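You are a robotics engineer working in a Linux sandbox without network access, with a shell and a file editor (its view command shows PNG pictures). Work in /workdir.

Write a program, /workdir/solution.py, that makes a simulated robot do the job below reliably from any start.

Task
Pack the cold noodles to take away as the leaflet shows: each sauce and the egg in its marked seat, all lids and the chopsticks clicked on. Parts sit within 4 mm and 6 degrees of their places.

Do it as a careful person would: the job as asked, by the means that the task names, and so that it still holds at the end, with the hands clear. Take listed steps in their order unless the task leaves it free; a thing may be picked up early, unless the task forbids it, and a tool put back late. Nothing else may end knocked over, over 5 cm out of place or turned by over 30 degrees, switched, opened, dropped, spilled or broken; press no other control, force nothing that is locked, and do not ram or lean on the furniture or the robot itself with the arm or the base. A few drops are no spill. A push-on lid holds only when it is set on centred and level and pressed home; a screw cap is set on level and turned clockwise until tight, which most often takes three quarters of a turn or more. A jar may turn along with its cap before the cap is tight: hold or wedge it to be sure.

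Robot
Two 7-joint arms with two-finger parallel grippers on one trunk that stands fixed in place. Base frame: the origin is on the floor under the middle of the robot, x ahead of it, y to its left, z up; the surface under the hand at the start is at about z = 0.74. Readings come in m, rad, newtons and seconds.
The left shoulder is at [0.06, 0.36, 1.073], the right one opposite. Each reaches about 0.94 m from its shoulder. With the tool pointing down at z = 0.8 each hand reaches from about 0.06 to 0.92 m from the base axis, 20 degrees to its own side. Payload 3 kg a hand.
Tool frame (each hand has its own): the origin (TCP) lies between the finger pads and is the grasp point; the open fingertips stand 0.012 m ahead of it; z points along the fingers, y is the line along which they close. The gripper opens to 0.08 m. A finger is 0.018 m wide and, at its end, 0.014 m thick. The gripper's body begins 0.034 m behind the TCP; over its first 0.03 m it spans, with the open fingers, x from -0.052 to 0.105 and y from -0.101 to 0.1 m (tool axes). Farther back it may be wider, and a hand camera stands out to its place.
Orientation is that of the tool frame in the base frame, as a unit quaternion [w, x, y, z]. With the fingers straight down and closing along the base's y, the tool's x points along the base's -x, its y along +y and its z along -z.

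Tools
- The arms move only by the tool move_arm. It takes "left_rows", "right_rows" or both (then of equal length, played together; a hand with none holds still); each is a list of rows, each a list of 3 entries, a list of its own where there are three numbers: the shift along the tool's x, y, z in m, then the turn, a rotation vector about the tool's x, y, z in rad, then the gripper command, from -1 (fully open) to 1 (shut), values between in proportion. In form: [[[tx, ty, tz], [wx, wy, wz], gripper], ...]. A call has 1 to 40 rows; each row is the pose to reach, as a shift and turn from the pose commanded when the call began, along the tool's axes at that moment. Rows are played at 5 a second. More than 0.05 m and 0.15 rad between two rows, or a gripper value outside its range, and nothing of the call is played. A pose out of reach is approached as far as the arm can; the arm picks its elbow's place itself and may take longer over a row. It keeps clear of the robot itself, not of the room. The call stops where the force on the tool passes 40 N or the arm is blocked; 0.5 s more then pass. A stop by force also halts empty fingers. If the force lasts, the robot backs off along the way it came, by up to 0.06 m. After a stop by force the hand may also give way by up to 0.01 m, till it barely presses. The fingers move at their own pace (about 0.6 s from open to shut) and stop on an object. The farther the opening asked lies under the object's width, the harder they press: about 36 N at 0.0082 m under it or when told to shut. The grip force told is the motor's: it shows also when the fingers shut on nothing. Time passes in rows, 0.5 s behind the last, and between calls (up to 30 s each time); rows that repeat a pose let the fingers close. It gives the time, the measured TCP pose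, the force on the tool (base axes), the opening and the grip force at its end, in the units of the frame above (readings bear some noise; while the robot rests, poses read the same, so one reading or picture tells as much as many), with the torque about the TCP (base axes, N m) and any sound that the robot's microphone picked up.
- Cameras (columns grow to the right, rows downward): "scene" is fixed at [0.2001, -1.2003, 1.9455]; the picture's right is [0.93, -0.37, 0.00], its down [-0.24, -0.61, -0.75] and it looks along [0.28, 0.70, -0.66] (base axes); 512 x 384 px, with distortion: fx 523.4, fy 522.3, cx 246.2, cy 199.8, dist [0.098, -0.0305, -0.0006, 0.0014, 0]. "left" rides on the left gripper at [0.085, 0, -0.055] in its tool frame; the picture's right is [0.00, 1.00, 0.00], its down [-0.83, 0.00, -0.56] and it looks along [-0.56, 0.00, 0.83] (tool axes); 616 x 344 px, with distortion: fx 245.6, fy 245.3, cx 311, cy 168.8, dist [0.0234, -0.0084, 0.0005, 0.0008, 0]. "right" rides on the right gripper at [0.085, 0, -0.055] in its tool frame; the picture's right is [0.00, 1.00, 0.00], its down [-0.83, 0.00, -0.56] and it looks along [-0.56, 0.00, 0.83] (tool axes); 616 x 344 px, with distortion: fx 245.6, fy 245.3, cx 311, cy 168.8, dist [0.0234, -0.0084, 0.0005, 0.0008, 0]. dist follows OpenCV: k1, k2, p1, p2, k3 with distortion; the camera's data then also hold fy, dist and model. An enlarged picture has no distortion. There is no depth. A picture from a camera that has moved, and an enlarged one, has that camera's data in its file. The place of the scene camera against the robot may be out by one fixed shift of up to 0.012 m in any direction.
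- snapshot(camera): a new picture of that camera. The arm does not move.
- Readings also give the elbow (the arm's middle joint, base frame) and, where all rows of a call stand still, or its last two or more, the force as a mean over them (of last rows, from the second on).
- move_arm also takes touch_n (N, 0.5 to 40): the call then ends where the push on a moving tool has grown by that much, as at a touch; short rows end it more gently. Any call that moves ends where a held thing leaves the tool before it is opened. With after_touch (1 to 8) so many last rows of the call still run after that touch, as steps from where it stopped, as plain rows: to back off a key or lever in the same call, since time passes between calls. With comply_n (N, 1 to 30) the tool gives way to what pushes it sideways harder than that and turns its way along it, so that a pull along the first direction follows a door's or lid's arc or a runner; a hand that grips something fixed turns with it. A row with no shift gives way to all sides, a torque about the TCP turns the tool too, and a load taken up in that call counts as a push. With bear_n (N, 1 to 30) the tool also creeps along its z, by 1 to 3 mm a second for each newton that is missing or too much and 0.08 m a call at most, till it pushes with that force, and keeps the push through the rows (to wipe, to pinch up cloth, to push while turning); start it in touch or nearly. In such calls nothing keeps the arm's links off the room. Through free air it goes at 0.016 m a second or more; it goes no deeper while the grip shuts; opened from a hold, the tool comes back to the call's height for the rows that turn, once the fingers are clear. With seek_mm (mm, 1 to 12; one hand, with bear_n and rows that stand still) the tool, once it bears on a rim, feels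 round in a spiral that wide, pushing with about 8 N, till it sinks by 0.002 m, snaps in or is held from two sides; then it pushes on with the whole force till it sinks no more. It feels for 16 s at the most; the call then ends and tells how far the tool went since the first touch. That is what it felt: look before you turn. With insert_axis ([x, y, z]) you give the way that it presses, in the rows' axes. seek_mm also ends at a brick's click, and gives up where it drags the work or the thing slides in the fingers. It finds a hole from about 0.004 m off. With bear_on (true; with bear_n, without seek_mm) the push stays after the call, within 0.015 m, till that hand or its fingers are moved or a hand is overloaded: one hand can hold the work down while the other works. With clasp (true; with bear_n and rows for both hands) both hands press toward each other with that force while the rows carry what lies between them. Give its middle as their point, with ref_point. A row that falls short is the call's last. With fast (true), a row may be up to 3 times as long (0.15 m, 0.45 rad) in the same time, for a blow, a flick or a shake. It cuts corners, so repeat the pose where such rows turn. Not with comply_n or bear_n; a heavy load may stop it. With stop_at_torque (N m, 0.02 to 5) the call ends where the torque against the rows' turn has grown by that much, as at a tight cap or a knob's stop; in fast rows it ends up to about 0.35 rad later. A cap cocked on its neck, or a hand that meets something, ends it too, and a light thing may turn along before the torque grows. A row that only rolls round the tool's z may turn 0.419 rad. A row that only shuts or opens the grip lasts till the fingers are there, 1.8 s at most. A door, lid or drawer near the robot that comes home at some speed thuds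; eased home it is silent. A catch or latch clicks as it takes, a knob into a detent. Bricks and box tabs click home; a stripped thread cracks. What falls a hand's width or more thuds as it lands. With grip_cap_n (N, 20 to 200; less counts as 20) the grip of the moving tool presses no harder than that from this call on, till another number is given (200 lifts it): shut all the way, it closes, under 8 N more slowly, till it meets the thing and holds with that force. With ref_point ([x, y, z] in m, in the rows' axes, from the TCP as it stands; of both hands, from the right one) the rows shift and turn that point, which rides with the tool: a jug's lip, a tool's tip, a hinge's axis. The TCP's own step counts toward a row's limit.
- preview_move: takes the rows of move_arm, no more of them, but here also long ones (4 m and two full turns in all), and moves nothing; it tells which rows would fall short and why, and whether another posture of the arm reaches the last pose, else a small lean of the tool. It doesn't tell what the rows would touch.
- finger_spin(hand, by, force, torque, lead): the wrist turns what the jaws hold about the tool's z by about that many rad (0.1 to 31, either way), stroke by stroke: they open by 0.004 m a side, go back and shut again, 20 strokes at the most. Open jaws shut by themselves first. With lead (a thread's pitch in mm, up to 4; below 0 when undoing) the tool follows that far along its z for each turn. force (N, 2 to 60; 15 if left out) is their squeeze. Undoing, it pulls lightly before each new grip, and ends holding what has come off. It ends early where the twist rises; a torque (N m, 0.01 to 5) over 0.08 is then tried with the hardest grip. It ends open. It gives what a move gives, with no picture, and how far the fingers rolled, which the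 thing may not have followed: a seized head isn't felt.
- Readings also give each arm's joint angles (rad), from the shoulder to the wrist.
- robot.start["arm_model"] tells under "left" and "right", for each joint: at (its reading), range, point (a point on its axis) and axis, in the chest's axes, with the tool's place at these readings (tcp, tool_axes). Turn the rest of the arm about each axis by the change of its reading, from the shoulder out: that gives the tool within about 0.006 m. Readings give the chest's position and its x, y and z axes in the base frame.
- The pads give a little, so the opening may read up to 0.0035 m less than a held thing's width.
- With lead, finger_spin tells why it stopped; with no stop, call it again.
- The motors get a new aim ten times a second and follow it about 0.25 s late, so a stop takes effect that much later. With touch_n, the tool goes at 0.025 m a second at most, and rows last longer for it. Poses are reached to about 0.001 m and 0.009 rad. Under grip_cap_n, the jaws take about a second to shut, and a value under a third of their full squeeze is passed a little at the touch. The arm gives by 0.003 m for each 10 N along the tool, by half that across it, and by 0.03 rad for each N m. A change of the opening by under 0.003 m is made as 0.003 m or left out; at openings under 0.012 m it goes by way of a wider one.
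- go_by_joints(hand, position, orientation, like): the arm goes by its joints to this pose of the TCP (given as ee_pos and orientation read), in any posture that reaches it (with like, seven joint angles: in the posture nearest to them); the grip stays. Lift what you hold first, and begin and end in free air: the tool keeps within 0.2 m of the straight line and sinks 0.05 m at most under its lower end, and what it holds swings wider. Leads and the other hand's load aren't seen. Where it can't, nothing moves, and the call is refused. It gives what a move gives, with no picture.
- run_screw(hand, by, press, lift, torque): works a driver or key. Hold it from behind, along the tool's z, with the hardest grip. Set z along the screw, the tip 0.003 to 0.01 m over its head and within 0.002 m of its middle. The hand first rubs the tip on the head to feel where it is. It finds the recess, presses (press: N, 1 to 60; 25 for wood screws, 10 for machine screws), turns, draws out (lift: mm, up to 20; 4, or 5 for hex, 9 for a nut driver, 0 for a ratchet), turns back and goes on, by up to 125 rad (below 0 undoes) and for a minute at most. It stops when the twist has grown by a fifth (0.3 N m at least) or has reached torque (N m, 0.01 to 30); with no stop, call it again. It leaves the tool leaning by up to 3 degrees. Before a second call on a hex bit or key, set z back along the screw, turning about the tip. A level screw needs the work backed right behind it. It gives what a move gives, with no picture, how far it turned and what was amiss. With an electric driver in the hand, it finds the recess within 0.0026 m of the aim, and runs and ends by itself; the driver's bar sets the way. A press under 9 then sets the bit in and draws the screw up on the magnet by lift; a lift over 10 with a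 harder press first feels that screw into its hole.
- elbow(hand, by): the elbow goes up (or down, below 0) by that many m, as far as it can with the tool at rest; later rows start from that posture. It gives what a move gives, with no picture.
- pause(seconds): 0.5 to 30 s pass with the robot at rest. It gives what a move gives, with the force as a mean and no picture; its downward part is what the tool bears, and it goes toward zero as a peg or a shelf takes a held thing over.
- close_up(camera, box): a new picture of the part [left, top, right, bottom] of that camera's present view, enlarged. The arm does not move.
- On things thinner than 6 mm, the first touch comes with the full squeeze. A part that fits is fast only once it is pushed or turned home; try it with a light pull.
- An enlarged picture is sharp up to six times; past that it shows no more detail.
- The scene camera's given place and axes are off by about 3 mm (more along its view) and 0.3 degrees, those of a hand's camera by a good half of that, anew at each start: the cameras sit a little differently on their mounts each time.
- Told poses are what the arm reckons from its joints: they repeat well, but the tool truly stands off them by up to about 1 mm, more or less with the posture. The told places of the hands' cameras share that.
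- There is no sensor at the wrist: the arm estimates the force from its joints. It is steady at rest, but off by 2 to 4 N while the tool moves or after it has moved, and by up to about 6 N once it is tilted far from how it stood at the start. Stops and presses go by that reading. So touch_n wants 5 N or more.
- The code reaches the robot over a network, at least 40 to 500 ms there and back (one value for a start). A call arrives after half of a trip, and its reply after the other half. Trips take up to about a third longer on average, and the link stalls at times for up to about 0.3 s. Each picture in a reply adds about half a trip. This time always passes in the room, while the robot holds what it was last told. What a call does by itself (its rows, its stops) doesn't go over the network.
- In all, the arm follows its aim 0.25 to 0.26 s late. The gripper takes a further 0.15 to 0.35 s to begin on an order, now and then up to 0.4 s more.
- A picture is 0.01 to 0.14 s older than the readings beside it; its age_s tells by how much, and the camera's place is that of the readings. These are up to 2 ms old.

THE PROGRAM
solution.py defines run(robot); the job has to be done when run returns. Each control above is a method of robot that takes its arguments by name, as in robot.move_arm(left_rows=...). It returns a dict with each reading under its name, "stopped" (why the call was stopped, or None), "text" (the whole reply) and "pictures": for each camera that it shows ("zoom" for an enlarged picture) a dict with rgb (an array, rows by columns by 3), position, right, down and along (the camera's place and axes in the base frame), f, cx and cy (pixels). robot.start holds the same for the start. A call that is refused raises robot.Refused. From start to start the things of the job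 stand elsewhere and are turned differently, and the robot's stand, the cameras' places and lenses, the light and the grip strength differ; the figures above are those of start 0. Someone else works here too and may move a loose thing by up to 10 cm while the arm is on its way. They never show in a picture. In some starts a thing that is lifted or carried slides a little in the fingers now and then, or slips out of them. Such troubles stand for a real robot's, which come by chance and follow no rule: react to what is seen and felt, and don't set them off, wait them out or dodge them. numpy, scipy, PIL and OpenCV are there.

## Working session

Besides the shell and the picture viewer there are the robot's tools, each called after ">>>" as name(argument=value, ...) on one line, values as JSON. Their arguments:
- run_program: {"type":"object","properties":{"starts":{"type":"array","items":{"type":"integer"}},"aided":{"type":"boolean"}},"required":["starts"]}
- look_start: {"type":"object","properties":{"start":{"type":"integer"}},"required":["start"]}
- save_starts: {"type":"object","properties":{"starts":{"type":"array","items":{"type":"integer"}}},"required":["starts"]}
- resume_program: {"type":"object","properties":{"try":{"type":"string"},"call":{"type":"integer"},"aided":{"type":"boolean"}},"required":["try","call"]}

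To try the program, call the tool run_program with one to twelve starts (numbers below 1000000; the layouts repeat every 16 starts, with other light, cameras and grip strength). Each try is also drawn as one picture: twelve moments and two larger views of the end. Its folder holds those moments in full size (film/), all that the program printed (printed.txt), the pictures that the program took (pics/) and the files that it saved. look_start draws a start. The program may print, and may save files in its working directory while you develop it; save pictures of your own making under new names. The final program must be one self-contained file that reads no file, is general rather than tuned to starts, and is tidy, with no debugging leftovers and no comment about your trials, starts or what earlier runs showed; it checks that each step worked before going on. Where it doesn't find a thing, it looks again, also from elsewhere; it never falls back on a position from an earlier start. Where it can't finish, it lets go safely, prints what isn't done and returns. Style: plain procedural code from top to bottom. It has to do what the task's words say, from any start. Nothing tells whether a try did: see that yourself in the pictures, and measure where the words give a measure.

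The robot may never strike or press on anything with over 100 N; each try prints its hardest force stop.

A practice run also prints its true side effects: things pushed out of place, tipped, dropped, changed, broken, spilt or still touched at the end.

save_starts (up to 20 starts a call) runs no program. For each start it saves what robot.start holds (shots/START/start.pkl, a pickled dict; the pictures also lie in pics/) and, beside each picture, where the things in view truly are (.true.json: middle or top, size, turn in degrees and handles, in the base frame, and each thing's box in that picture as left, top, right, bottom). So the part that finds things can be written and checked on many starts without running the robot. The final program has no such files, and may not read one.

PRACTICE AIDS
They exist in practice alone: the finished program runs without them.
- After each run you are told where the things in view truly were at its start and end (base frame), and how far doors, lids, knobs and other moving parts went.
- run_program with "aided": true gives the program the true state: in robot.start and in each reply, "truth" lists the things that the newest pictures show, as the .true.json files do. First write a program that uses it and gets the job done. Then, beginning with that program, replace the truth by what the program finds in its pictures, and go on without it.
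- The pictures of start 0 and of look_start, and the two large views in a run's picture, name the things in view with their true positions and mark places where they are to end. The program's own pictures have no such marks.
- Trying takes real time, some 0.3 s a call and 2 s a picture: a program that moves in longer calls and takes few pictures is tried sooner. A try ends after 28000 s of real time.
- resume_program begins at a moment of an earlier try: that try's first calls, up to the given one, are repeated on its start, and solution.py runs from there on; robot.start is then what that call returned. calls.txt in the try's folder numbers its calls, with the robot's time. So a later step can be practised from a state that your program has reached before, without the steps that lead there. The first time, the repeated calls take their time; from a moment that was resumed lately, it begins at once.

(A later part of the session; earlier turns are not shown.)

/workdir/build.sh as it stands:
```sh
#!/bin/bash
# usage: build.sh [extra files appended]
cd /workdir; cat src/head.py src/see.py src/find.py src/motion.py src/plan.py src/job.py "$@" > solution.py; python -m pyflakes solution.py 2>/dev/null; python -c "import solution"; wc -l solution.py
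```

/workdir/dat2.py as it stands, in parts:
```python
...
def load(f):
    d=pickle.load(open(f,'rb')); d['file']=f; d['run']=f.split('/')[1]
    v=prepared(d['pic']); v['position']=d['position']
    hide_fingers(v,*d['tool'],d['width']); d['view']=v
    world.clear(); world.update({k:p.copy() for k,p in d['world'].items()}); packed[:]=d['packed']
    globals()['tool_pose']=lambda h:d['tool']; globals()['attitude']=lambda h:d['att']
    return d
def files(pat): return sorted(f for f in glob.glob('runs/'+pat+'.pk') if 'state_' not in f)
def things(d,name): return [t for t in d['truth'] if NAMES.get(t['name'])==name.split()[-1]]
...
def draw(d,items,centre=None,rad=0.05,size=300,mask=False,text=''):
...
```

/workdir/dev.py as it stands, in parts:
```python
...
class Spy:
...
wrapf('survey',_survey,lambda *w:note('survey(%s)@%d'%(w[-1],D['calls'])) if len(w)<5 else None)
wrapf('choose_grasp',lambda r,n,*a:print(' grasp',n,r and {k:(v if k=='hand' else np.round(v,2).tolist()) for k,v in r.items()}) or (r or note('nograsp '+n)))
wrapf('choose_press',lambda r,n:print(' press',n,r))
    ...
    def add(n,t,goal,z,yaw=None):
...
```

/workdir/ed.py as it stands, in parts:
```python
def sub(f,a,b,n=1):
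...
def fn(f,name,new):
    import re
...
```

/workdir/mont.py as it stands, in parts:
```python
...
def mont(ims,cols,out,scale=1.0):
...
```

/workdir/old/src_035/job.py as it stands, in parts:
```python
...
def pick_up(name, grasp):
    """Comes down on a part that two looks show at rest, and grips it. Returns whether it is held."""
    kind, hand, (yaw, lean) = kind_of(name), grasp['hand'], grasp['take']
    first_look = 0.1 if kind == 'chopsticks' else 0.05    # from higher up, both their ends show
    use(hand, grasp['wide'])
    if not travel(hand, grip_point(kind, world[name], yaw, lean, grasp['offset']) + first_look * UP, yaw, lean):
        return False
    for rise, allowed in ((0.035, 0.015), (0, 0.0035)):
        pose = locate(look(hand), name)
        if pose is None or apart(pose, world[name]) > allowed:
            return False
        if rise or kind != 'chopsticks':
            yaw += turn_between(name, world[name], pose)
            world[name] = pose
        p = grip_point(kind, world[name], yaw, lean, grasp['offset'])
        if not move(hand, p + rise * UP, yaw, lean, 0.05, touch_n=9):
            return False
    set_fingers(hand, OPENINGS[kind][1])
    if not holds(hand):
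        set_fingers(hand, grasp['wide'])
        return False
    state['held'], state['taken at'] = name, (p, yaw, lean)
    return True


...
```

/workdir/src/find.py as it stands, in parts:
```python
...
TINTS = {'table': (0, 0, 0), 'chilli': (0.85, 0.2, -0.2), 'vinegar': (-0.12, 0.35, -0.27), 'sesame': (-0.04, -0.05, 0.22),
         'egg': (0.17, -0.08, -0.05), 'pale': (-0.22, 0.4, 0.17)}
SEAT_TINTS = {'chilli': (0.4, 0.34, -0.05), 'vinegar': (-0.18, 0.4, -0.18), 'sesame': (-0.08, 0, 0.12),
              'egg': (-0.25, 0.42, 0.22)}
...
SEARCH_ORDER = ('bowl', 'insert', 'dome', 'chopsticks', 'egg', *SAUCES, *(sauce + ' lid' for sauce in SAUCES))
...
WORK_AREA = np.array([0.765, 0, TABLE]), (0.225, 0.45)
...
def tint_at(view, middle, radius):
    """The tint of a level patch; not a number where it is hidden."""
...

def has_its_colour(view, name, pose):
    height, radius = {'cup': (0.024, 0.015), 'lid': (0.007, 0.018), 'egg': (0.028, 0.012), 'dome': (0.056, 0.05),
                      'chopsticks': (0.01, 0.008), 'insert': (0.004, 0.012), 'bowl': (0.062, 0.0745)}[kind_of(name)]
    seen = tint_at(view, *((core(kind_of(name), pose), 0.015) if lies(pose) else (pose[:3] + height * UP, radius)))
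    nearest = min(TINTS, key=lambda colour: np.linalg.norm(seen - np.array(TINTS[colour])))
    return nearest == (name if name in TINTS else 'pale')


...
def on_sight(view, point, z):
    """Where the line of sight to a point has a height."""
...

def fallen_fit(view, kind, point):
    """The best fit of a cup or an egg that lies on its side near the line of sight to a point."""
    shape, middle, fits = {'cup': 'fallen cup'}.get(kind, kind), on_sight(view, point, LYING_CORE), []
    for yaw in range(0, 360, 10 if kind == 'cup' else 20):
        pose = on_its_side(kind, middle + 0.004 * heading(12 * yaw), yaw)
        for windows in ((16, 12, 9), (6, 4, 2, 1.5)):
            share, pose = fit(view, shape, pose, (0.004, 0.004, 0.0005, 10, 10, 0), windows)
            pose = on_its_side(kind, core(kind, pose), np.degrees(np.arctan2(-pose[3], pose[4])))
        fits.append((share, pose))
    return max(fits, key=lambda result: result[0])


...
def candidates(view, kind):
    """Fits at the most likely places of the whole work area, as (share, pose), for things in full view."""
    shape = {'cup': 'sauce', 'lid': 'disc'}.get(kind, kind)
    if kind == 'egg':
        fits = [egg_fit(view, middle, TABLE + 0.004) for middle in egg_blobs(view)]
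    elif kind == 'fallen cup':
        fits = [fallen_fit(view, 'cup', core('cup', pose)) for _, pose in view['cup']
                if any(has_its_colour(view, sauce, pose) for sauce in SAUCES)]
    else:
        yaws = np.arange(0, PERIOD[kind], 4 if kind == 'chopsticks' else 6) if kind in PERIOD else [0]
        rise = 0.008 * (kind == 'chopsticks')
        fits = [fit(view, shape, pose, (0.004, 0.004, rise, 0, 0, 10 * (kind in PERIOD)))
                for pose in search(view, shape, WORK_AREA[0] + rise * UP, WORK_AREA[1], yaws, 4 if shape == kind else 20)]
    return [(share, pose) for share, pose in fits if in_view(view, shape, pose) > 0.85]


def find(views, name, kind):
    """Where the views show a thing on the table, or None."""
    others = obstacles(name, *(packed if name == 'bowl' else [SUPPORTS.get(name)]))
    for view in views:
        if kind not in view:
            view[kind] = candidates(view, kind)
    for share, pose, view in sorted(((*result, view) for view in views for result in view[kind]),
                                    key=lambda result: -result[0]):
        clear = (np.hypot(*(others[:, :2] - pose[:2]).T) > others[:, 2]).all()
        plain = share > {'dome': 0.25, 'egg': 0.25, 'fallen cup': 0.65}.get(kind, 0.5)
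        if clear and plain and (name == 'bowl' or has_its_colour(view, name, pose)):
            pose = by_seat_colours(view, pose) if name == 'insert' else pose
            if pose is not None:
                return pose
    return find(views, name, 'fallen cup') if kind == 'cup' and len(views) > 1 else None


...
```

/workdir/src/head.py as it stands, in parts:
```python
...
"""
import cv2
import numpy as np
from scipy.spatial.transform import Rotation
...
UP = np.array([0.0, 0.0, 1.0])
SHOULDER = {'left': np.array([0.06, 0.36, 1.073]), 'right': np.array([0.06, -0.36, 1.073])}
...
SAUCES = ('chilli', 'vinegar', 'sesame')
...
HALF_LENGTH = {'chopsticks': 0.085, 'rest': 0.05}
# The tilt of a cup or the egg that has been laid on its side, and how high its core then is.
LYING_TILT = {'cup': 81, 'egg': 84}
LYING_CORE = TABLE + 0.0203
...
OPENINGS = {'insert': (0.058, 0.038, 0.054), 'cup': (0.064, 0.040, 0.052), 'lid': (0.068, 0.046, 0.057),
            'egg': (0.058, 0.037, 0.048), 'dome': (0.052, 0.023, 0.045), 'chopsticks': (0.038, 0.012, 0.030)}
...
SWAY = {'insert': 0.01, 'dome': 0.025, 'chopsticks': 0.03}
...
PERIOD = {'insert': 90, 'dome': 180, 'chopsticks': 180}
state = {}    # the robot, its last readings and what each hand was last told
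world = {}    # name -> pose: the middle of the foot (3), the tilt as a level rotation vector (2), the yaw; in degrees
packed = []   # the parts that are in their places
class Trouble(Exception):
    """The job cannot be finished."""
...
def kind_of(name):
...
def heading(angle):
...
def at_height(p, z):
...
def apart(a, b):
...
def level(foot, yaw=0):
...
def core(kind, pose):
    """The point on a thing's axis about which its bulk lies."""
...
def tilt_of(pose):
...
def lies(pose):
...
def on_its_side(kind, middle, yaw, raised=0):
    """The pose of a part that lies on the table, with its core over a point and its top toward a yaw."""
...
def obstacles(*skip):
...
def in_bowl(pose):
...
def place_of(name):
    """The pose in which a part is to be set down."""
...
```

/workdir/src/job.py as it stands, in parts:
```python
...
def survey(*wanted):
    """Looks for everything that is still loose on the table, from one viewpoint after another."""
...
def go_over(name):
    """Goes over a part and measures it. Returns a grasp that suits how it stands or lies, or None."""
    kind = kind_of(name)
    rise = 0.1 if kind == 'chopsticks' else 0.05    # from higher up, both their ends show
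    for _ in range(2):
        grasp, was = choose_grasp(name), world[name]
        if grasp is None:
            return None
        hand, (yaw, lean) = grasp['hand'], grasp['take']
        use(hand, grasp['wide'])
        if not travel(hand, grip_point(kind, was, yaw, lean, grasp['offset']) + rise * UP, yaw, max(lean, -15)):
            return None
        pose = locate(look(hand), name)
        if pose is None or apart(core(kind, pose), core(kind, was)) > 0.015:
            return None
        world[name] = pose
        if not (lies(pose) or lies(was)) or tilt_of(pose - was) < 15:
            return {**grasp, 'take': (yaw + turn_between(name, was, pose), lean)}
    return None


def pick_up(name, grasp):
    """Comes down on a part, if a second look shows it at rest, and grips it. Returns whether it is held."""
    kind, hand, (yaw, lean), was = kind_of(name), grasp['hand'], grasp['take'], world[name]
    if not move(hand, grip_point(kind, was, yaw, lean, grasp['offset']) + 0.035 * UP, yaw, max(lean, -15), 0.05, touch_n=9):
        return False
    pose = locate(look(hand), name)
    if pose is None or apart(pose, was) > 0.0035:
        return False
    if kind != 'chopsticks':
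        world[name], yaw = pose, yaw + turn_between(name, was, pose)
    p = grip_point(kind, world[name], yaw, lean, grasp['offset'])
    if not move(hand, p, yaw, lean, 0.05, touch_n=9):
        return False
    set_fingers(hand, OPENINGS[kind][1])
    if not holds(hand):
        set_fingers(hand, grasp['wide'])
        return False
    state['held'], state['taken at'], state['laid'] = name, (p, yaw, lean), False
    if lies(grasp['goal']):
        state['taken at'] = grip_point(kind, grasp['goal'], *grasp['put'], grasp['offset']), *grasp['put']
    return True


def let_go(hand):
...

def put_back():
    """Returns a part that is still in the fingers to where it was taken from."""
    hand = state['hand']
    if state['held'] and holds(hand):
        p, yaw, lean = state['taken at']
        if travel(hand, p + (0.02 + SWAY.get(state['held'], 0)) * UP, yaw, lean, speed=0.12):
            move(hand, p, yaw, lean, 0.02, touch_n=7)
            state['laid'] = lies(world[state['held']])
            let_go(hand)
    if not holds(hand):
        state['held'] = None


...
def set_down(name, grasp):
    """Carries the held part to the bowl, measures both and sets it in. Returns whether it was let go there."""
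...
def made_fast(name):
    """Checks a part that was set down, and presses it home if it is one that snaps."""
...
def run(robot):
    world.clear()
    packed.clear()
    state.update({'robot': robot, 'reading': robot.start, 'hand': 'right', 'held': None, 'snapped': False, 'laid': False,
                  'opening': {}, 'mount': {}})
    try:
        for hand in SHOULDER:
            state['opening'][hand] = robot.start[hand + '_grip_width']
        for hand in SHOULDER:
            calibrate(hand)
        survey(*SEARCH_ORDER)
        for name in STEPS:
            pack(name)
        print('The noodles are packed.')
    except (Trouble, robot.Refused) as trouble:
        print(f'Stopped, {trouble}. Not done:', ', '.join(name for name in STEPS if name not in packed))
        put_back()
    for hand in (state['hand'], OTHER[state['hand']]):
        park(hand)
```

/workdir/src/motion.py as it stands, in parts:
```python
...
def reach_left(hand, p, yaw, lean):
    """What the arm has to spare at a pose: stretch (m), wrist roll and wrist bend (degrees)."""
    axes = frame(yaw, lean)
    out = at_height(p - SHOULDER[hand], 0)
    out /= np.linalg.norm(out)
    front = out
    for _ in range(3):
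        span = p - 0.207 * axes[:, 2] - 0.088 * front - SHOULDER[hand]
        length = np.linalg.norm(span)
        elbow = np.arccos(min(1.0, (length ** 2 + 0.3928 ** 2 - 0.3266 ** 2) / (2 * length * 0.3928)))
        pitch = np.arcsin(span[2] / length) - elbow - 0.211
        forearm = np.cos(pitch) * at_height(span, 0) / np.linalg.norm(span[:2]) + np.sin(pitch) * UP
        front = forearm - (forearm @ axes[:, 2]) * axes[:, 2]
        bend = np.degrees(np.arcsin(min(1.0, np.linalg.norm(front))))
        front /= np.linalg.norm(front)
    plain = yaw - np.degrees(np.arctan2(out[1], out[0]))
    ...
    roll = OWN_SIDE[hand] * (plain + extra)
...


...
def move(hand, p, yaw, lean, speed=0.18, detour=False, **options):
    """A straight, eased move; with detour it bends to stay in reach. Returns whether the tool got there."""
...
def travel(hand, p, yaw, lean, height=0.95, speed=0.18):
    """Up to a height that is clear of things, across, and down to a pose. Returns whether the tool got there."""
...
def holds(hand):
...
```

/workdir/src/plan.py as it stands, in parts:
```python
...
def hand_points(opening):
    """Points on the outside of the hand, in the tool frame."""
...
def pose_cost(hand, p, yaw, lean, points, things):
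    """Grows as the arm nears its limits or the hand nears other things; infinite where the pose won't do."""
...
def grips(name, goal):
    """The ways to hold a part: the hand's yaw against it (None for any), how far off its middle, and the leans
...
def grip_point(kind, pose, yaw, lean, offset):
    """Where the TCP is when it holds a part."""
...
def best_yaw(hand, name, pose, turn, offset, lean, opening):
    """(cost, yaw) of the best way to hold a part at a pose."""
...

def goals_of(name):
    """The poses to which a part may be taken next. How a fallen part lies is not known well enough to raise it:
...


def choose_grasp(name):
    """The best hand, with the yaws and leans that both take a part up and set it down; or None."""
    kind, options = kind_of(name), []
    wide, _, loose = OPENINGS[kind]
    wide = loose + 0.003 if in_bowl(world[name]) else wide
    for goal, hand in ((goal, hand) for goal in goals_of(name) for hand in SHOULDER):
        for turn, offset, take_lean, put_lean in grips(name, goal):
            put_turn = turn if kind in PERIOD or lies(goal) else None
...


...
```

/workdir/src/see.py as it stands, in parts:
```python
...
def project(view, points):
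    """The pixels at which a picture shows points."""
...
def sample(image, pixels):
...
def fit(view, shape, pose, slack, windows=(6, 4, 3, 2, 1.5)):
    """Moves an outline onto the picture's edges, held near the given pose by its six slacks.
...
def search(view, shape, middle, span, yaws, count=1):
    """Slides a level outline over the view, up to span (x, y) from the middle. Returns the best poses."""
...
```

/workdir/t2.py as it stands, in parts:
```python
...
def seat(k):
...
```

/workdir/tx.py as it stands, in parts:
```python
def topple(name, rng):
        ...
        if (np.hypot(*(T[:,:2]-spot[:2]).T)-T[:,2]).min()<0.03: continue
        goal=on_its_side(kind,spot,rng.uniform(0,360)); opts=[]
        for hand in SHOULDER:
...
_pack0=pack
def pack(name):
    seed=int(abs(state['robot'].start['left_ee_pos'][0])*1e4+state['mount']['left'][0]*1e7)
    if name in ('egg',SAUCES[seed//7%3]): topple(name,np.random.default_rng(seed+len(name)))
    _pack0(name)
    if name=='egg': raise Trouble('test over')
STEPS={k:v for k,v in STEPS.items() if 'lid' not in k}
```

View /workdir/m.png

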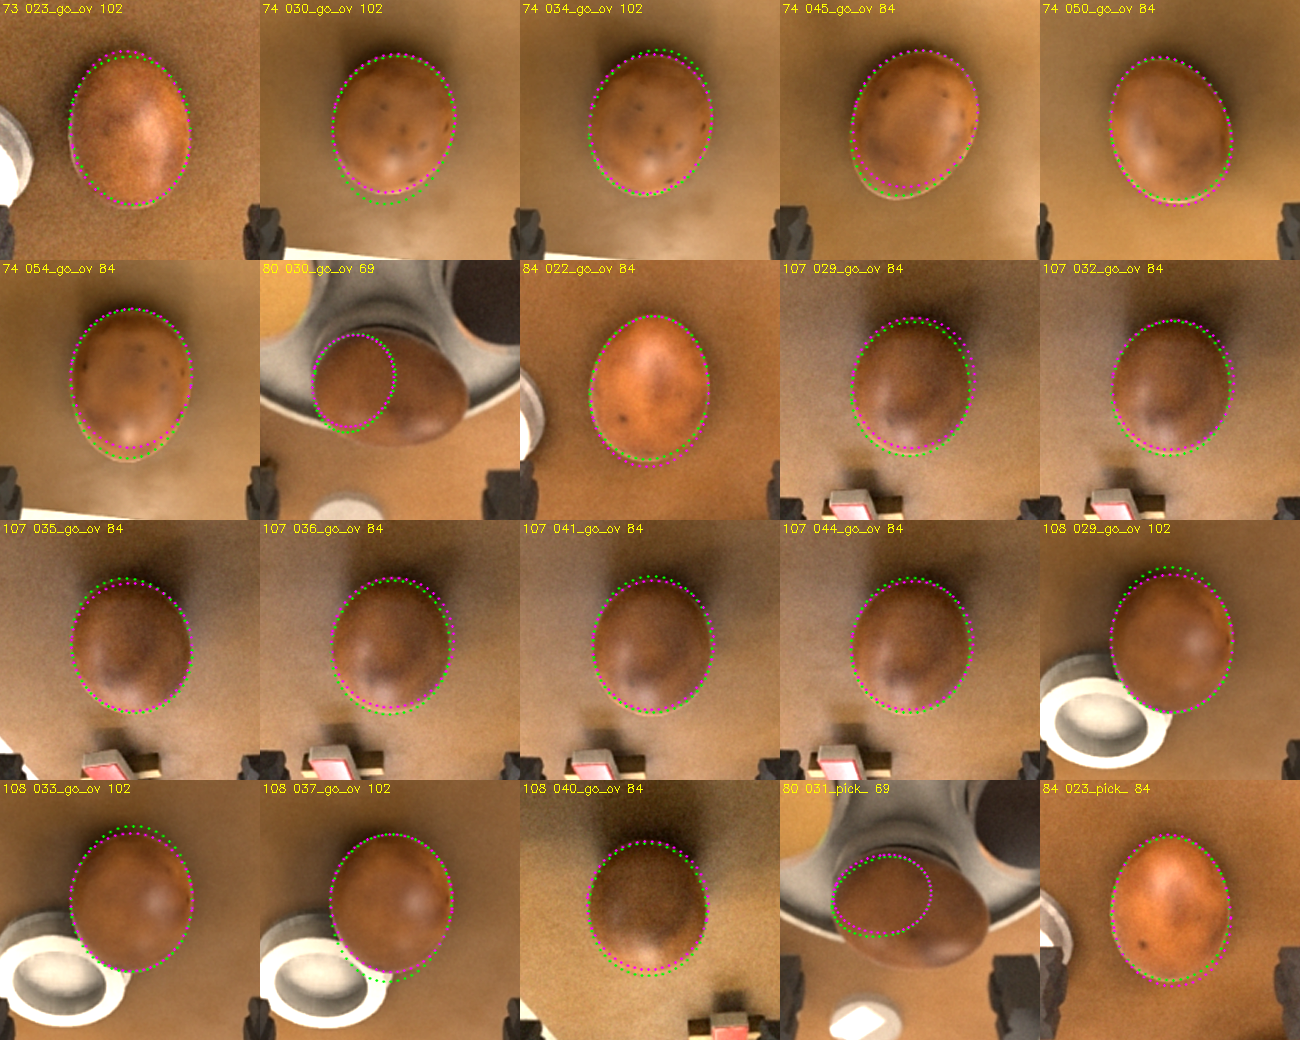

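```bash
cd /workdir && cat > k61.py <<'E'
exec(open('dat2.py').read())
ims=[];n=0
for f in files('03[5678]_*/*_survey'):
    d=load(f)
    for s in SAUCES:
        T=things(d,s)
        if not T or T[0]['tilt']<45: continue
        t=T[0]; v=d['view']; c=np.array(t['centre'])
        key=(d['run'],s,d['hand'],tuple(d['tool'][0].round(1)),tuple(c.round(2)))
        if key in globals().setdefault('seen',set()): continue
        seen.add(key)
        px=project(v,c)
        if not(20<px[0]<596 and 20<px[1]<324) or sample(v['free'],px[None,None])[0,0]<.9: continue
        tn=tint_at(v,c,0.012)
        near=min(TINTS,key=lambda k:np.linalg.norm(tn-np.array(TINTS[k])))
        cand=search(v,'sauce',WORK_AREA[0],WORK_AREA[1],[0],20)
        dist=min(apart(on_sight(v,p[:3]+.024*UP,c[2]),c) for p in cand)
        sh,p=fallen_fit(v,'cup',c)
        print(f[5:-10],s,tn.round(2),near,'cand %.0f'%(dist*1000),'share %.2f'%sh,'col',has_its_colour(v,s,p))
        ims.append(draw(d,[('fallen cup',p,(0,255,0))],c,0.05,160,text=''))
mont(ims[:48],8,'m.png')
E
python k61.py
```

```text
035_start48/016 sesame [-0.09  0.15  0.13] table cand 6 share 0.85 col False
035_start48/017 sesame [ 0.06 -0.19 -0.01] egg cand 10 share 0.68 col False
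035_start48/018 sesame [ 0.05 -0.13 -0.01] egg cand 10 share 0.71 col False
035_start48/019 sesame [-0.12  0.16  0.17] sesame cand 2 share 0.87 col False
035_start48/024 sesame [ 0.06 -0.17 -0.01] egg cand 8 share 0.72 col False
036_start64/017 sesame [-0.11  0.14  0.2 ] sesame cand 7 share 0.66 col True
036_start65/014 sesame [-0.1   0.15  0.18] sesame cand 0 share 0.82 col True
036_start65/016 sesame [-0.12  0.15  0.24] sesame cand 5 share 0.70 col True
036_start66/010 vinegar [-0.08  0.27 -0.32] vinegar cand 3 share 0.75 col True
036_start66/013 vinegar [-0.23  0.41 -0.1 ] vinegar cand 2 share 0.83 col True
036_start66/018 vinegar [-0.17  0.34 -0.18] vinegar cand 0 share 0.70 col True
036_start66/019 vinegar [ 0.1   0.04 -0.5 ] vinegar cand 8 share 0.77 col True
036_start68/010 vinegar [-0.04  0.18 -0.45] vinegar cand 5 share 0.65 col True
036_start68/011 vinegar [-0.21  0.4  -0.07] vinegar cand 2 share 0.69 col True
036_start68/012 vinegar [-0.21  0.39 -0.08] vinegar cand 8 share 0.72 col True
036_start68/016 vinegar [-0.23  0.39 -0.08] vinegar cand 3 share 0.68 col True
036_start68/022 vinegar [ 0.04  0.08 -0.51] vinegar cand 10 share 0.77 col True
036_start69/006 chilli [ 0.46  0.41 -0.1 ] chilli cand 20 share 0.92 col True
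036_start69/007 chilli [ 0.49  0.35 -0.1 ] chilli cand 1 share 0.80 col True
036_start71/014 sesame [-0.1   0.14  0.22] sesame cand 1 share 0.83 col True
036_start71/016 sesame [-0.12  0.12  0.27] sesame cand 5 share 0.78 col True
036_start72/010 vinegar [-0.21  0.43 -0.12] vinegar cand 19 share 0.72 col True
036_start72/013 vinegar [-0.22  0.4  -0.11] vinegar cand 4 share 0.48 col True
037_start73/010 vinegar [-0.17  0.46 -0.16] vinegar cand 27 share 0.73 col True
037_start73/011 vinegar [-0.22  0.4  -0.13] vinegar cand 2 share 0.63 col True
037_start74/010 vinegar [-0.21  0.44 -0.1 ] vinegar cand 113 share 0.67 col True
037_start74/011 vinegar [-0.22  0.4  -0.09] vinegar cand 3 share 0.60 col True
037_start74/012 vinegar [-0.21  0.4  -0.15] vinegar cand 6 share 0.74 col True
037_start80/010 vinegar [-0.21  0.42 -0.12] vinegar cand 5 share 0.81 col True
037_start82/010 vinegar [ 0.04  0.07 -0.5 ] vinegar cand 3 share 0.76 col True
037_start82/011 vinegar [-0.19  0.4  -0.12] vinegar cand 5 share 0.78 col True
037_start84/010 vinegar [-0.11  0.3  -0.25] vinegar cand 5 share 0.71 col True
037_start84/011 vinegar [-0.16  0.36 -0.14] vinegar cand 2 share 0.72 col True
037_start85/010 vinegar [-0.12  0.39 -0.1 ] vinegar cand 11 share 0.66 col True
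037_start85/011 vinegar [-0.21  0.42 -0.13] vinegar cand 6 share 0.81 col True
037_start86/010 vinegar [-0.17  0.4  -0.24] vinegar cand 12 share 0.60 col True
037_start86/015 vinegar [-0.21  0.4  -0.12] vinegar cand 5 share 0.59 col True
037_start86/016 vinegar [-0.18  0.39 -0.18] vinegar cand 16 share 0.56 col True
037_start86/029 vinegar [-0.19  0.39 -0.18] vinegar cand 20 share 0.57 col True
037_start88/006 chilli [ 0.44  0.42 -0.06] chilli cand 8 share 0.55 col True
037_start88/008 chilli [ 0.37  0.38 -0.04] egg cand 8 share 0.83 col False
037_start88/009 chilli [0.29 0.39 0.03] table cand 5 share 0.75 col False
038_start101/006 chilli [ 0.39  0.41 -0.04] chilli cand 7 share 0.53 col True
038_start101/007 chilli [ 0.41  0.4  -0.05] chilli cand 1 share 0.81 col True
038_start101/008 chilli [0.31 0.37 0.01] egg cand 4 share 0.72 col False
038_start101/009 chilli [ 0.49  0.39 -0.05] chilli cand 13 share 0.73 col True
038_start101/013 chilli [ 0.48  0.38 -0.07] chilli cand 14 share 0.75 col True
038_start101/016 chilli [0.26 0.43 0.03] vinegar cand 1 share 0.76 col False
038_start101/018 chilli [ 0.41  0.43 -0.05] chilli cand 1 share 0.69 col True
038_start102/010 vinegar [-0.2   0.4  -0.12] vinegar cand 23 share 0.70 col True
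038_start102/011 vinegar [-0.22  0.4  -0.13] vinegar cand 2 share 0.79 col True
038_start102/015 vinegar [-0.21  0.43 -0.08] vinegar cand 14 share 0.67 col True
038_start104/006 chilli [ 0.57  0.36 -0.18] chilli cand 5 share 0.72 col True
038_start104/007 chilli [ 0.48  0.37 -0.12] chilli cand 7 share 0.69 col True
038_start104/010 chilli [ 0.48  0.41 -0.07] chilli cand 15 share 0.69 col True
038_start105/006 chilli [ 1.08 -0.08 -0.47] chilli cand 14 share 0.68 col True
038_start105/013 chilli [0.25 0.44 0.05] pale cand 1 share 0.73 col False
038_start105/015 chilli [ 0.37  0.41 -0.05] egg cand 1 share 0.78 col False
038_start105/016 chilli [ 0.48  0.41 -0.07] chilli cand 13 share 0.74 col True
038_start106/012 vinegar [-0.2   0.41 -0.13] vinegar cand 2 share 0.76 col True
038_start107/014 sesame [-0.07  0.1   0.14] sesame cand 0 share 0.79 col True
038_start107/018 sesame [-0.09  0.07  0.23] sesame cand 3 share 0.79 col True
038_start108/013 vinegar [-0.23  0.42 -0.08] vinegar cand 8 share 0.75 col True
038_start108/014 vinegar [-0.25  0.46 -0.03] pale cand 6 share 0.75 col True
```

```bash
cd /workdir && cat > k62.py <<'E'
exec(open('dat2.py').read())
d=load(files('038_start103/*_survey')[-1])
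world.pop('chilli lid');world.pop('vinegar lid');world.pop('sesame lid')
for hand in SHOULDER:
  for yaw in (30,60,90,120,180,240,270,300,330):
    print(hand,yaw)
    for x in (.55,.6,.65,.7):
        row=[]
        for y in np.arange(-.35,.36,.05):
            pose=on_its_side('egg',(x,y),yaw)
            c=min(pose_cost(hand,grip_point('egg',pose,yy,-30,0.003),yy,-30,hand_points(.058),np.array([[9,9,.01,0]])) for yy in yaw+180+np.array([-720,-360,0]))
            row.append('  - ' if c>9 else '%4.1f'%c)
        if any(r!='  - ' for r in row): print('  ',x,''.join(row))
E
python k62.py | head -60
```

```text
left 30
   0.55   -   -   -  0.0 0.0 0.0 0.0 0.0 0.0 0.0 0.0 0.0 0.0 0.0 0.0
   0.6   -   -   -   -  0.2 0.0 0.0 0.0 0.0 0.0 0.0 0.0 0.0 0.0 0.0
   0.65   -   -   -   -   -   -  0.0 0.0 0.0 0.0 0.0 0.0 0.0 0.0 0.0
   0.7   -   -   -   -   -   -   -   -  0.1 0.0 0.0 0.0 0.0 0.0 0.0
left 60
   0.55   -  0.6 0.0 0.0 0.0 0.0 0.0 0.0 0.0 0.0 0.0 0.0 0.0 0.0 0.0
   0.6   -   -  0.6 0.0 0.0 0.0 0.0 0.0 0.0 0.0 0.0 0.0 0.0 0.0 0.0
   0.65   -   -   -   -  0.0 0.0 0.0 0.0 0.0 0.0 0.0 0.0 0.0 0.0 0.0
   0.7   -   -   -   -   -  0.4 0.0 0.0 0.0 0.0 0.0 0.0 0.0 0.0 0.0
left 90
   0.55  0.7 0.0 0.0 0.1 0.1 0.1 0.0 6.0 6.0 6.0 6.0 0.0 0.0 0.0 0.0
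   0.6   -  0.4 0.0 0.0 0.0 0.0 0.0 0.0 0.0 0.0 0.0 0.0 0.0 0.0 0.0
   0.65   -   -  0.4 0.0 0.0 0.0 0.0 0.0 0.0 0.0 0.0 0.0 0.0 0.0 0.0
   0.7   -   -   -  0.8 0.0 0.0 0.0 0.0 0.0 0.0 0.0 0.0 0.0 0.0 0.0
left 120
   0.55  0.1 0.3 5.6 6.1 6.1 6.1 6.1 6.1 6.1 6.1 6.1 6.1 6.1 6.1 6.1
   0.6   -  0.1 0.3 5.5 6.1 6.1 6.1 6.1 6.1 6.1 6.1 6.1 6.1 6.1 6.1
   0.65   -   -  0.1 0.2 0.3 5.4 6.1 6.1 6.1 6.1 6.1 6.1 6.1 6.1 0.1
   0.7   -   -   -  0.1 0.1 0.2 0.2 0.2 0.2 0.1 0.1 0.1 0.1 0.1 0.1
left 180
   0.55   -  0.1 0.1 0.1 0.1 0.4  -   -   -   -   -   -   -   -   - 
   0.6   -   -  0.1 0.1 0.1 0.1 6.4  -   -   -   -   -   -   -  6.1
   0.65   -   -  0.6 0.1 0.1 0.1 0.2 6.3  -   -   -   -   -   -   - 
   0.7   -   -   -  0.4 0.1 0.1 0.1 0.2 6.2  -   -   -   -   -   - 
left 240
   0.7   -   -   -   -   -   -  0.7 0.8  -   -   -   -   -   -   - 
left 270
left 300
   0.55   -   -   -   -   -  0.2 0.1 0.1 0.2 0.2 0.2 0.3 0.4 0.5 0.6
   0.6   -   -   -   -   -   -  0.4 0.2 0.2 0.3 0.4 0.4 0.5 0.6  - 
   0.65   -   -   -   -   -   -   -  1.0 0.4 0.4 0.5 0.6 0.7  -   - 
   0.7   -   -   -   -   -   -   -   -   -  0.9 0.7  -   -   -   - 
left 330
   0.55   -   -   -   -   -  0.3 0.1 0.1 0.1 0.1 0.1 0.1 0.1 0.1 0.1
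   0.6   -   -   -   -   -   -  0.7 0.1 0.1 0.1 0.1 0.1 0.1 0.1 0.1
   0.65   -   -   -   -   -   -   -   -  0.2 0.1 0.1 0.1 0.1 0.1 0.2
   0.7   -   -   -   -   -   -   -   -   -   -  0.4 0.1 0.1 0.2 0.2
right 30
   0.55  0.1 0.1 0.1 0.1 0.1 0.1 0.1 0.1 0.1 0.3  -   -   -   -   - 
   0.6  0.1 0.1 0.1 0.1 0.1 0.1 0.1 0.1 0.7  -   -   -   -   -   - 
   0.65  0.2 0.1 0.1 0.1 0.1 0.1 0.2  -   -   -   -   -   -   -   - 
   0.7  0.2 0.2 0.1 0.1 0.4  -   -   -   -   -   -   -   -   -   - 
right 60
   0.55  0.6 0.5 0.4 0.3 0.2 0.2 0.2 0.1 0.1 0.2  -   -   -   -   - 
   0.6   -  0.6 0.5 0.4 0.4 0.3 0.2 0.2 0.4  -   -   -   -   -   - 
   0.65   -   -  0.7 0.6 0.5 0.4 0.4 1.0  -   -   -   -   -   -   - 
   0.7   -   -   -   -  0.7 0.9  -   -   -   -   -   -   -   -   - 
right 90
right 120
   0.7   -   -   -   -   -   -   -  0.8 0.7  -   -   -   -   -   - 
right 180
   0.55   -   -   -   -   -   -   -   -   -  0.4 0.1 0.1 0.1 0.1  - 
   0.6  6.1  -   -   -   -   -   -   -  6.4 0.1 0.1 0.1 0.1  -   - 
   0.65   -   -   -   -   -   -   -  6.3 0.2 0.1 0.1 0.1 0.6  -   - 
   0.7   -   -   -   -   -   -  6.2 0.2 0.1 0.1 0.1 0.4  -   -   - 
right 240
   0.55  6.1 6.1 6.1 6.1 6.1 6.1 6.1 6.1 6.1 6.1 6.1 6.1 5.6 0.3 0.1
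   0.6  6.1 6.1 6.1 6.1 6.1 6.1 6.1 6.1 6.1 6.1 6.1 5.5 0.3 0.1  - 
   0.65  0.1 6.1 6.1 6.1 6.1 6.1 6.1 6.1 6.1 5.4 0.3 0.2 0.1  -   - 
```

```bash
cd /workdir && cat ed.py && cat > e1.py <<'E'
from ed import *
sub('head','''# The tilt of a cup or the egg that has been laid on its side, and how high its core then is.
LYING_TILT = {'cup': 81, 'egg': 84}''','''# The tilts at which a fallen cup or egg comes to rest, and how high its core then is.
LYING_TILTS = {'cup': (81,), 'egg': (84, 102)}''')
fn('head','on_its_side','''def on_its_side(kind, middle, yaw, tilt):
    """The pose of a part that lies on the table, with its core over a point and its top toward a yaw."""
    pose = np.array([0, 0, 0, *(tilt * heading(yaw + 90)[:2]), yaw])
    return pose + level(at_height(middle, LYING_CORE) - core(kind, pose))
''')
fn('find','fallen_fit','''def fallen_fit(view, kind, point):
    """The best fit of a cup or an egg that lies on its side near the line of sight to a point."""
    shape, middle, fits = {'cup': 'fallen cup'}.get(kind, kind), on_sight(view, point, LYING_CORE), []
    for tilt, yaw in product(LYING_TILTS[kind], range(0, 360, 10 if kind == 'cup' else 20)):
        pose = on_its_side(kind, middle + 0.004 * heading(12 * yaw), yaw, tilt)
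        for windows in ((16, 12, 9), (6, 4, 2, 1.5)):
            share, free = fit(view, shape, pose, (0.004, 0.004, 0.0005, 10, 10, 0), windows)
            pose = on_its_side(kind, core(kind, free), np.degrees(np.arctan2(-free[3], free[4])), tilt)
        fits.append((share - 0.015 * abs(tilt_of(free) - tilt) * (kind == 'egg'), pose))
    return max(fits, key=lambda result: result[0])
''')
sub('head','import cv2\n','from itertools import product\n\nimport cv2\n')
E
python e1.py; cat > k60.py <<'E'
exec(open('dat2.py').read())
from multiprocessing import Pool
def one(f):
    d=load(f)
    if d['name']!='egg': return
    T=things(d,'egg')
    if not T or T[0]['tilt']<75 or T[0]['centre'][2]>.77: return
    t=T[0]; v=d['view']; c=np.array(t['centre'])
    if apart(c,world['egg'])>.05: return
    el=np.degrees(np.arctan2(v['position'][2]-c[2],apart(v['position'],c)))
    s,p=fallen_fit(v,'egg',c)
    return '%s el %.0f true %d(%d) fit %.0f y%.0f %.2f %s'%(f[7:-3].replace('_start','/'),el,t['tilt'],t['yaw'],tilt_of(p),p[5],s,'' if abs(tilt_of(p)-t['tilt'])<5 else 'WRONG')
for r in Pool(2).map(one,sorted(files('03[678]_*/*_go_over')+files('03[678]_*/*_pick_up'))):
    if r: print(r)
E
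python k60.py
```

```text
def sub(f,a,b,n=1):
    f='src/%s.py'%f; s=open(f).read(); assert s.count(a)>=1,(f,a); assert n==0 or s.count(a)==1,(f,a,s.count(a)); open(f,'w').write(s.replace(a,b))
def fn(f,name,new):
    import re
    f='src/%s.py'%f; s=open(f).read(); m=re.search(r'^def %s\(.*?(?=\n\n\n|\Z)'%name,s,re.S|re.M); assert m,name
    tail='\n' if m.end()==len(s) else ''
    open(f,'w').write(s[:m.start()]+new.strip('\n')+tail+s[m.end():])
6/64/032_go_over el 79 true 84(90) fit 84 y-159 0.93 
6/64/034_go_over el 79 true 84(90) fit 84 y-160 0.93 
6/64/036_go_over el 89 true 84(90) fit 84 y-161 0.83 
6/64/038_go_over el 89 true 84(90) fit 84 y-159 0.85 
6/64/041_go_over el 80 true 84(90) fit 84 y-161 0.66 
6/64/042_pick_up el 79 true 84(90) fit 84 y-161 0.77 
6/69/022_go_over el 80 true 84(125) fit 84 y-152 0.85 
6/69/023_pick_up el 79 true 84(125) fit 84 y-151 0.88 
6/70/022_go_over el 79 true 102(60) fit 102 y140 0.91 
6/70/023_go_over el 77 true 102(60) fit 102 y138 0.91 
6/70/024_pick_up el 75 true 102(60) fit 102 y139 0.86 
6/70/029_go_over el 63 true 102(96) fit 102 y178 0.80 
6/72/028_go_over el 84 true 84(91) fit 84 y-154 0.76 
6/72/029_go_over el 61 true 84(91) fit 84 y-157 0.82 
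6/72/031_go_over el 81 true 84(91) fit 84 y-158 0.76 
6/72/033_go_over el 82 true 84(91) fit 84 y-158 0.74 
6/72/040_go_over el 81 true 84(91) fit 84 y-158 0.71 
7/73/022_go_over el 79 true 102(5) fit 102 y-48 0.84 
7/73/023_go_over el 56 true 102(5) fit 102 y-44 0.60 
7/73/026_go_over el 75 true 102(5) fit 102 y-46 0.73 
7/73/027_pick_up el 73 true 102(5) fit 102 y-47 0.67 
7/73/029_go_over el 69 true 102(-128) fit 102 y179 0.65 
7/73/030_pick_up el 65 true 102(-128) fit 102 y178 0.61 
7/73/034_go_over el 87 true 102(-127) fit 102 y-179 0.70 
7/73/035_pick_up el 85 true 102(-127) fit 102 y-180 0.63 
7/73/043_go_over el 68 true 102(-127) fit 102 y-179 0.63 
7/73/044_pick_up el 65 true 102(-127) fit 102 y-179 0.55 
7/73/046_go_over el 69 true 102(-128) fit 102 y179 0.74 
7/73/047_pick_up el 65 true 102(-128) fit 102 y179 0.58 
7/73/049_go_over el 68 true 102(-128) fit 102 y-179 0.71 
7/73/050_pick_up el 66 true 102(-128) fit 102 y180 0.67 
7/73/052_go_over el 69 true 102(-123) fit 102 y-175 0.71 
7/73/053_go_over el 87 true 102(-123) fit 84 y-176 0.56 WRONG
7/74/023_go_over el 71 true 102(-131) fit 102 y-3 0.87 
7/74/024_go_over el 75 true 102(-131) fit 102 y-5 0.89 
7/74/026_go_over el 74 true 102(-131) fit 102 y-3 0.91 
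7/74/027_go_over el 75 true 102(-131) fit 102 y-4 0.92 
7/74/028_pick_up el 74 true 102(-131) fit 102 y-4 0.81 
7/74/030_go_over el 55 true 102(49) fit 102 y179 0.92 
7/74/031_go_over el 68 true 102(49) fit 102 y177 0.83 
7/74/032_pick_up el 65 true 102(49) fit 102 y177 0.80 
7/74/034_go_over el 56 true 102(50) fit 102 y179 0.97 
7/74/035_go_over el 68 true 102(50) fit 102 y176 0.78 
7/74/036_pick_up el 65 true 102(50) fit 102 y178 0.69 
7/74/041_go_over el 67 true 84(103) fit 102 y178 1.00 WRONG
7/74/042_go_over el 67 true 84(103) fit 102 y174 1.00 WRONG
7/74/043_pick_up el 65 true 84(103) fit 102 y173 0.95 WRONG
7/74/045_go_over el 56 true 84(58) fit 84 y143 0.96 
7/74/046_go_over el 69 true 84(58) fit 102 y141 0.97 WRONG
7/74/050_go_over el 55 true 84(58) fit 84 y142 0.73 
7/74/051_go_over el 68 true 84(58) fit 102 y143 0.99 WRONG
7/74/052_pick_up el 65 true 84(58) fit 102 y141 0.90 WRONG
7/74/054_go_over el 55 true 84(100) fit 84 y-175 0.97 
7/74/055_go_over el 86 true 84(100) fit 102 y-176 0.59 WRONG
7/80/021_go_over el 78 true 102(-41) fit 102 y-92 0.82 
7/80/022_go_over el 83 true 102(-41) fit 102 y-94 0.87 
7/80/023_pick_up el 82 true 102(-41) fit 102 y-94 0.90 
7/84/022_go_over el 55 true 84(154) fit 84 y-136 0.82 
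7/84/023_pick_up el 51 true 84(154) fit 84 y-135 0.76 
7/85/022_go_over el 83 true 84(-179) fit 102 y-70 0.81 WRONG
7/85/023_go_over el 84 true 84(-179) fit 102 y-70 0.81 WRONG
7/85/026_go_over el 82 true 84(-179) fit 84 y-68 0.76 
7/85/027_pick_up el 82 true 84(-179) fit 84 y-69 0.83 
8/102/028_go_over el 74 true 84(153) fit 84 y-113 0.76 
8/102/033_go_over el 75 true 84(153) fit 84 y-112 0.79 
8/102/036_go_over el 75 true 84(153) fit 84 y-113 0.79 
8/102/038_go_over el 74 true 84(153) fit 84 y-113 0.79 
8/103/020_go_over el 67 true 84(29) fit 84 y124 0.90 
8/103/021_pick_up el 62 true 84(29) fit 84 y123 0.92 
8/106/030_go_over el 59 true 102(71) fit 102 y-161 0.93 
8/107/026_go_over el 67 true 102(-23) fit 102 y-76 0.71 
8/107/027_pick_up el 63 true 102(-23) fit 102 y-73 0.74 
8/107/029_go_over el 42 true 84(-161) fit 84 y85 0.55 
8/107/030_pick_up el 36 true 84(-161) fit 84 y-96 0.62 
8/107/032_go_over el 42 true 84(-161) fit 84 y86 0.64 
8/107/033_pick_up el 35 true 84(-161) fit 84 y83 0.47 
8/107/035_go_over el 41 true 84(-161) fit 84 y91 0.61 
8/107/036_go_over el 40 true 84(-161) fit 84 y86 0.67 
8/107/037_pick_up el 35 true 84(-161) fit 84 y93 0.55 
8/107/041_go_over el 42 true 84(-161) fit 84 y85 0.65 
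8/107/042_pick_up el 35 true 84(-161) fit 84 y93 0.55 
8/107/044_go_over el 40 true 84(-161) fit 84 y91 0.61 
8/107/045_pick_up el 36 true 84(-161) fit 84 y-96 0.51 
8/108/028_go_over el 67 true 102(98) fit 102 y152 0.96 
8/108/029_go_over el 53 true 102(98) fit 102 y154 0.98 
8/108/032_go_over el 66 true 102(98) fit 102 y152 0.96 
8/108/033_go_over el 53 true 102(98) fit 102 y153 0.99 
8/108/036_go_over el 67 true 102(98) fit 102 y151 0.96 
8/108/037_go_over el 53 true 102(98) fit 102 y154 0.99 
8/108/038_pick_up el 48 true 102(98) fit 102 y154 0.85 
8/108/040_go_over el 40 true 84(-25) fit 84 y83 0.36 
8/108/041_pick_up el 34 true 84(-25) fit 84 y81 0.32 
8/108/043_go_over el 64 true 102(50) fit 102 y100 0.60 
8/108/044_go_over el 63 true 102(50) fit 102 y101 0.58 
8/108/045_pick_up el 59 true 102(50) fit 102 y102 0.50 
8/108/047_go_over el 62 true 102(50) fit 102 y101 0.59 
8/108/048_go_over el 62 true 102(50) fit 102 y103 0.62 
8/108/050_go_over el 64 true 102(50) fit 102 y100 0.66 
8/108/051_go_over el 62 true 102(50) fit 102 y95 0.49 
8/108/052_pick_up el 59 true 102(50) fit 102 y101 0.54 
8/108/054_go_over el 64 true 102(50) fit 84 y102 0.57 WRONG
8/108/055_go_over el 62 true 102(50) fit 102 y106 0.50 
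```

```bash
cd /workdir && cat > e2.py <<'E'
from ed import *
fn('plan','goals_of','''def handy_poses(name):
    """Free places where a fallen part may be laid so that the left hand can get under it."""
    kind, things = kind_of(name), obstacles(name)
    poses = [on_its_side(kind, spot, 60, LYING_TILTS[kind][0]) for spot in product((0.6, 0.65), np.arange(-0.1, 0.31, 0.05))]
    return [pose for pose in poses if (np.hypot(*(things[:, :2] - pose[:2]).T) - things[:, 2]).min() > 0.05
            and best_yaw('left', name, pose, 180, 0, -30, OPENINGS[kind][0])[0] < 0.1]


def grasps_to(name, goal):
    """The hands, yaws and leans that both take a part up and bring it into a pose, each with its cost."""
    kind, grasps = kind_of(name), []
    wide, _, loose = OPENINGS[kind]
    wide = loose + 0.003 if in_bowl(world[name]) else wide
    liked_lean = 0 if lies(world[name]) else 20    # how a part lies shows best in a slanting view
    for hand, (turn, offset, take_lean, put_lean) in product(SHOULDER, grips(name, goal)):
        put_turn = turn if kind in PERIOD or lies(goal) else None
        put_cost, put_yaw = best_yaw(hand, name, goal, put_turn, offset, put_lean, loose)
        if put_cost < np.inf:
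            take_cost, take_yaw = best_yaw(hand, name, world[name], turn, offset, take_lean, wide)
            grasps.append({'cost': put_cost + take_cost + ((take_lean - liked_lean) / 35) ** 2 + 15 * offset,
                           'hand': hand, 'wide': wide, 'offset': offset, 'goal': goal,
                           'take': (take_yaw, take_lean), 'put': (put_yaw, put_lean)})
    return [grasp for grasp in grasps if grasp['cost'] < np.inf]
''')
fn('plan','choose_grasp','''def choose_grasp(name):
    """The best grasp that brings a part to its place or, if it has fallen, to where it can be raised; or None."""
    grasps = grasps_to(name, place_of(name))
    if lies(world[name]) and not grasps:
        grasps = [grasp for goal in handy_poses(name) for grasp in grasps_to(name, goal)]
    return min(grasps, key=lambda grasp: grasp['cost'], default=None)
''')
sub('job','''    if pose is None or apart(pose, was) > 0.0035:
        return False
    if kind != 'chopsticks':
''','''    if pose is None or apart(core(kind, pose), core(kind, was)) > (0.007 if lies(was) else 0.0035):
        return False
    if kind != 'chopsticks' and not lies(was):
''')
sub('job','''    state['held'], state['taken at'], state['laid'] = name, (p, yaw, lean), False
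    if lies(grasp['goal']):
        state['taken at'] = grip_point(kind, grasp['goal'], *grasp['put'], grasp['offset']), *grasp['put']
''','''    state['held'], state['taken at'] = name, (p, yaw, lean)
''')
fn('job','put_back','''def put_down(p, yaw, lean):
    """Lowers the held part onto the table, with the tool at a pose. Returns whether it was let go there."""
    hand = state['hand']
    if not travel(hand, p + (0.02 + SWAY.get(state['held'], 0)) * UP, yaw, lean, speed=0.12):
        return False
    move(hand, p, yaw, lean, 0.02, touch_n=7)
    let_go(hand)
    return True


def put_back():
    """Returns a part that is still in the fingers to where it was taken from. Returns whether there was one."""
    held = state['held'] is not None and holds(state['hand'])
    if held:
        put_down(*state['taken at'])
    if not holds(state['hand']):
        state['held'] = None
    return held
''')
fn('job','pack','''def pack(name):
    for _ in range(8):
        grasp = go_over(name)
        held = grasp is not None and pick_up(name, grasp)
        if held and lies(grasp['goal']):
            if put_down(grip_point(kind_of(name), grasp['goal'], *grasp['put'], grasp['offset']), *grasp['put']):
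                continue
        elif held and set_down(name, grasp):
            if made_fast(name):
                packed.append(name)
                return
            continue
        if put_back():
            survey('bowl', name)
        else:
            survey(name)
    raise Trouble(f'the {name} would not go into its place')
''')
sub('job',''' 'snapped': False, 'laid': False,''',''' 'snapped': False,''')
sub('job','''    for _ in range(2):
        grasp, was''','''    for _ in range(3):
        grasp, was''')
sub('find','''    nearest = min(TINTS, key=lambda colour: np.linalg.norm(seen - np.array(TINTS[colour])))
    return nearest == (name if name in TINTS else 'pale')
''','''    colours = [*TINTS.items(), *((sauce, SEAT_TINTS[sauce]) for sauce in SAUCES if through_wall)]
    nearest, _ = min(colours, key=lambda colour: np.linalg.norm(seen - np.array(colour[1])))
    return nearest == (name if name in TINTS else 'pale')
''')
sub('find','''def has_its_colour(view, name, pose):
''','''def has_its_colour(view, name, pose, through_wall=False):
    """Whether a thing has its colour. Through a cup's wall, a sauce looks as pale as its seat."""
''')
sub('find','''if any(has_its_colour(view, sauce, pose) for sauce in SAUCES)]''','''if any(has_its_colour(view, sauce, pose, True) for sauce in SAUCES)]''')
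sub('find','''        clear = (np.hypot(*(others[:, :2] - pose[:2]).T) > others[:, 2]).all()
''','''        top = core(kind_of(name), pose)
        clear = all(apart(on_sight(view, top, z), (x, y)) > radius
                    for x, y, radius, height in others for z in (top[2], max(top[2], height)))
''')
sub('find','''has_its_colour(view, name, pose)):
            pose = by''','''has_its_colour(view, name, pose, kind == 'fallen cup')):
            pose = by''')
E
python e2.py; sed -i 's/on_its_side(kind,spot,rng.uniform(0,360))/on_its_side(kind,spot,rng.uniform(0,360),LYING_TILTS[kind][0])/' tx.py; ./build.sh dev.py tx.py
cat > k63.py <<'E'
exec(open('dat2.py').read())
from multiprocessing import Pool
def one(f):
    d=load(f); v=d['view']; keep=dict(world); out=[]
    loose=[n for n in SEARCH_ORDER if n not in packed and (n!='bowl' or not packed)]
    for n in loose: world.pop(n,None)
    for n in loose:
        p=find([v,v],n,kind_of(n)); T=things(d,n)
        if p is not None: world[n]=p
        if p is None:
            if any(t['tilt']>45 for t in T): out.append('miss-lying '+n)
            elif T and '001_' in f: out.append('miss '+n)
            continue
        if not T: out.append('FALSE? '+n); continue
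        t=min(T,key=lambda t:apart(t['centre'],p)); e=apart(t['centre'],core(kind_of(n),p))
        if e>.015: out.append('FALSE %s %.0f'%(n,e*1000))
        elif t['tilt']>45: out.append('lying %s %s'%(n,'ok' if lies(p) else 'as upright'))
    return f[5:-10],out
import collections; C=collections.Counter()
fs=files('03[58]_*/001_survey')+[f for f in files('03[5678]_*/*_survey') if '001_' not in f][::4]
for f,o in Pool(2).imap(one,fs):
    for x in o:
        C[x.split()[0]+' '+x.split()[-1] if x[0]=='l' else x]+=1
        if 'FALSE' in x: print(f,x)
print(len(fs),C)
E
time python k63.py
```

```text
1154 solution.py
036_start66/010 FALSE vinegar 21
036_start70/034 FALSE chopsticks 390
037_start82/037 FALSE chopsticks 399
037_start86/022 FALSE vinegar 24
038_start105/017 FALSE chopsticks 399
038_start105/021 FALSE chopsticks 399
038_start105/029 FALSE chopsticks 401
038_start106/029 FALSE chopsticks 29
038_start106/034 FALSE chilli lid 368
038_start107/025 FALSE chopsticks 447
113 Counter({'lying ok': 50, 'miss-lying egg': 11, 'miss-lying chilli': 8, 'lying upright': 7, 'miss-lying vinegar': 6, 'FALSE chopsticks 399': 3, 'miss-lying sesame': 2, 'FALSE vinegar 21': 1, 'FALSE chopsticks 390': 1, 'FALSE vinegar 24': 1, 'FALSE chopsticks 401': 1, 'FALSE chopsticks 29': 1, 'FALSE chilli lid 368': 1, 'FALSE chopsticks 447': 1})
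real	3m56.375s
user	7m43.678s
sys	0m4.022s
```

```bash
cd /workdir && cat > k64.py <<'E'
exec(open('dat2.py').read())
ims=[]
for f,nm in (('036_start70/034','chopsticks'),('038_start105/017','chopsticks'),('038_start107/025','chopsticks'),('038_start106/034','chilli lid')):
    d=load('runs/'+f+'_survey.pk'); v=d['view']
    loose=[n for n in SEARCH_ORDER if n not in packed and n!='bowl']
    for n in loose: world.pop(n,None)
    for n in loose:
        p=find([v],n,kind_of(n))
        if p is not None: world[n]=p
    k=kind_of(nm); print(f,world[nm],[(round(s,2),p[:2].round(2).tolist()) for s,p in sorted(v[k],key=lambda r:-r[0])[:4]])
    ims.append(draw(d,[(k,world[nm],(0,255,0))]))
mont(ims,2,'m.png')
E
python k64.py
```

```text
036_start70/034 [ 0.9725 -0.0592  0.743   0.      0.     83.5151] [(np.float64(0.53), [0.97, -0.06]), (np.float64(0.52), [0.96, -0.14]), (np.float64(0.16), [0.99, 0.15])]
038_start105/017 [ 0.9899 -0.0402  0.7508  0.      0.     96.1001] [(np.float64(0.52), [0.99, -0.04]), (np.float64(0.24), [0.97, 0.25])]
038_start107/025 [ 0.9828 -0.1603  0.7481  0.      0.     84.479 ] [(np.float64(0.5), [0.98, -0.16]), (np.float64(0.48), [0.99, -0.15]), (np.float64(0.41), [0.99, -0.12])]
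038_start106/034 [ 0.9931 -0.1407  0.74    0.      0.      0.    ] [(np.float64(0.65), [0.99, -0.14]), (np.float64(0.52), [0.78, 0.16]), (np.float64(0.39), [0.8, -0.14]), (np.float64(0.39), [0.87, 0.17])]
```

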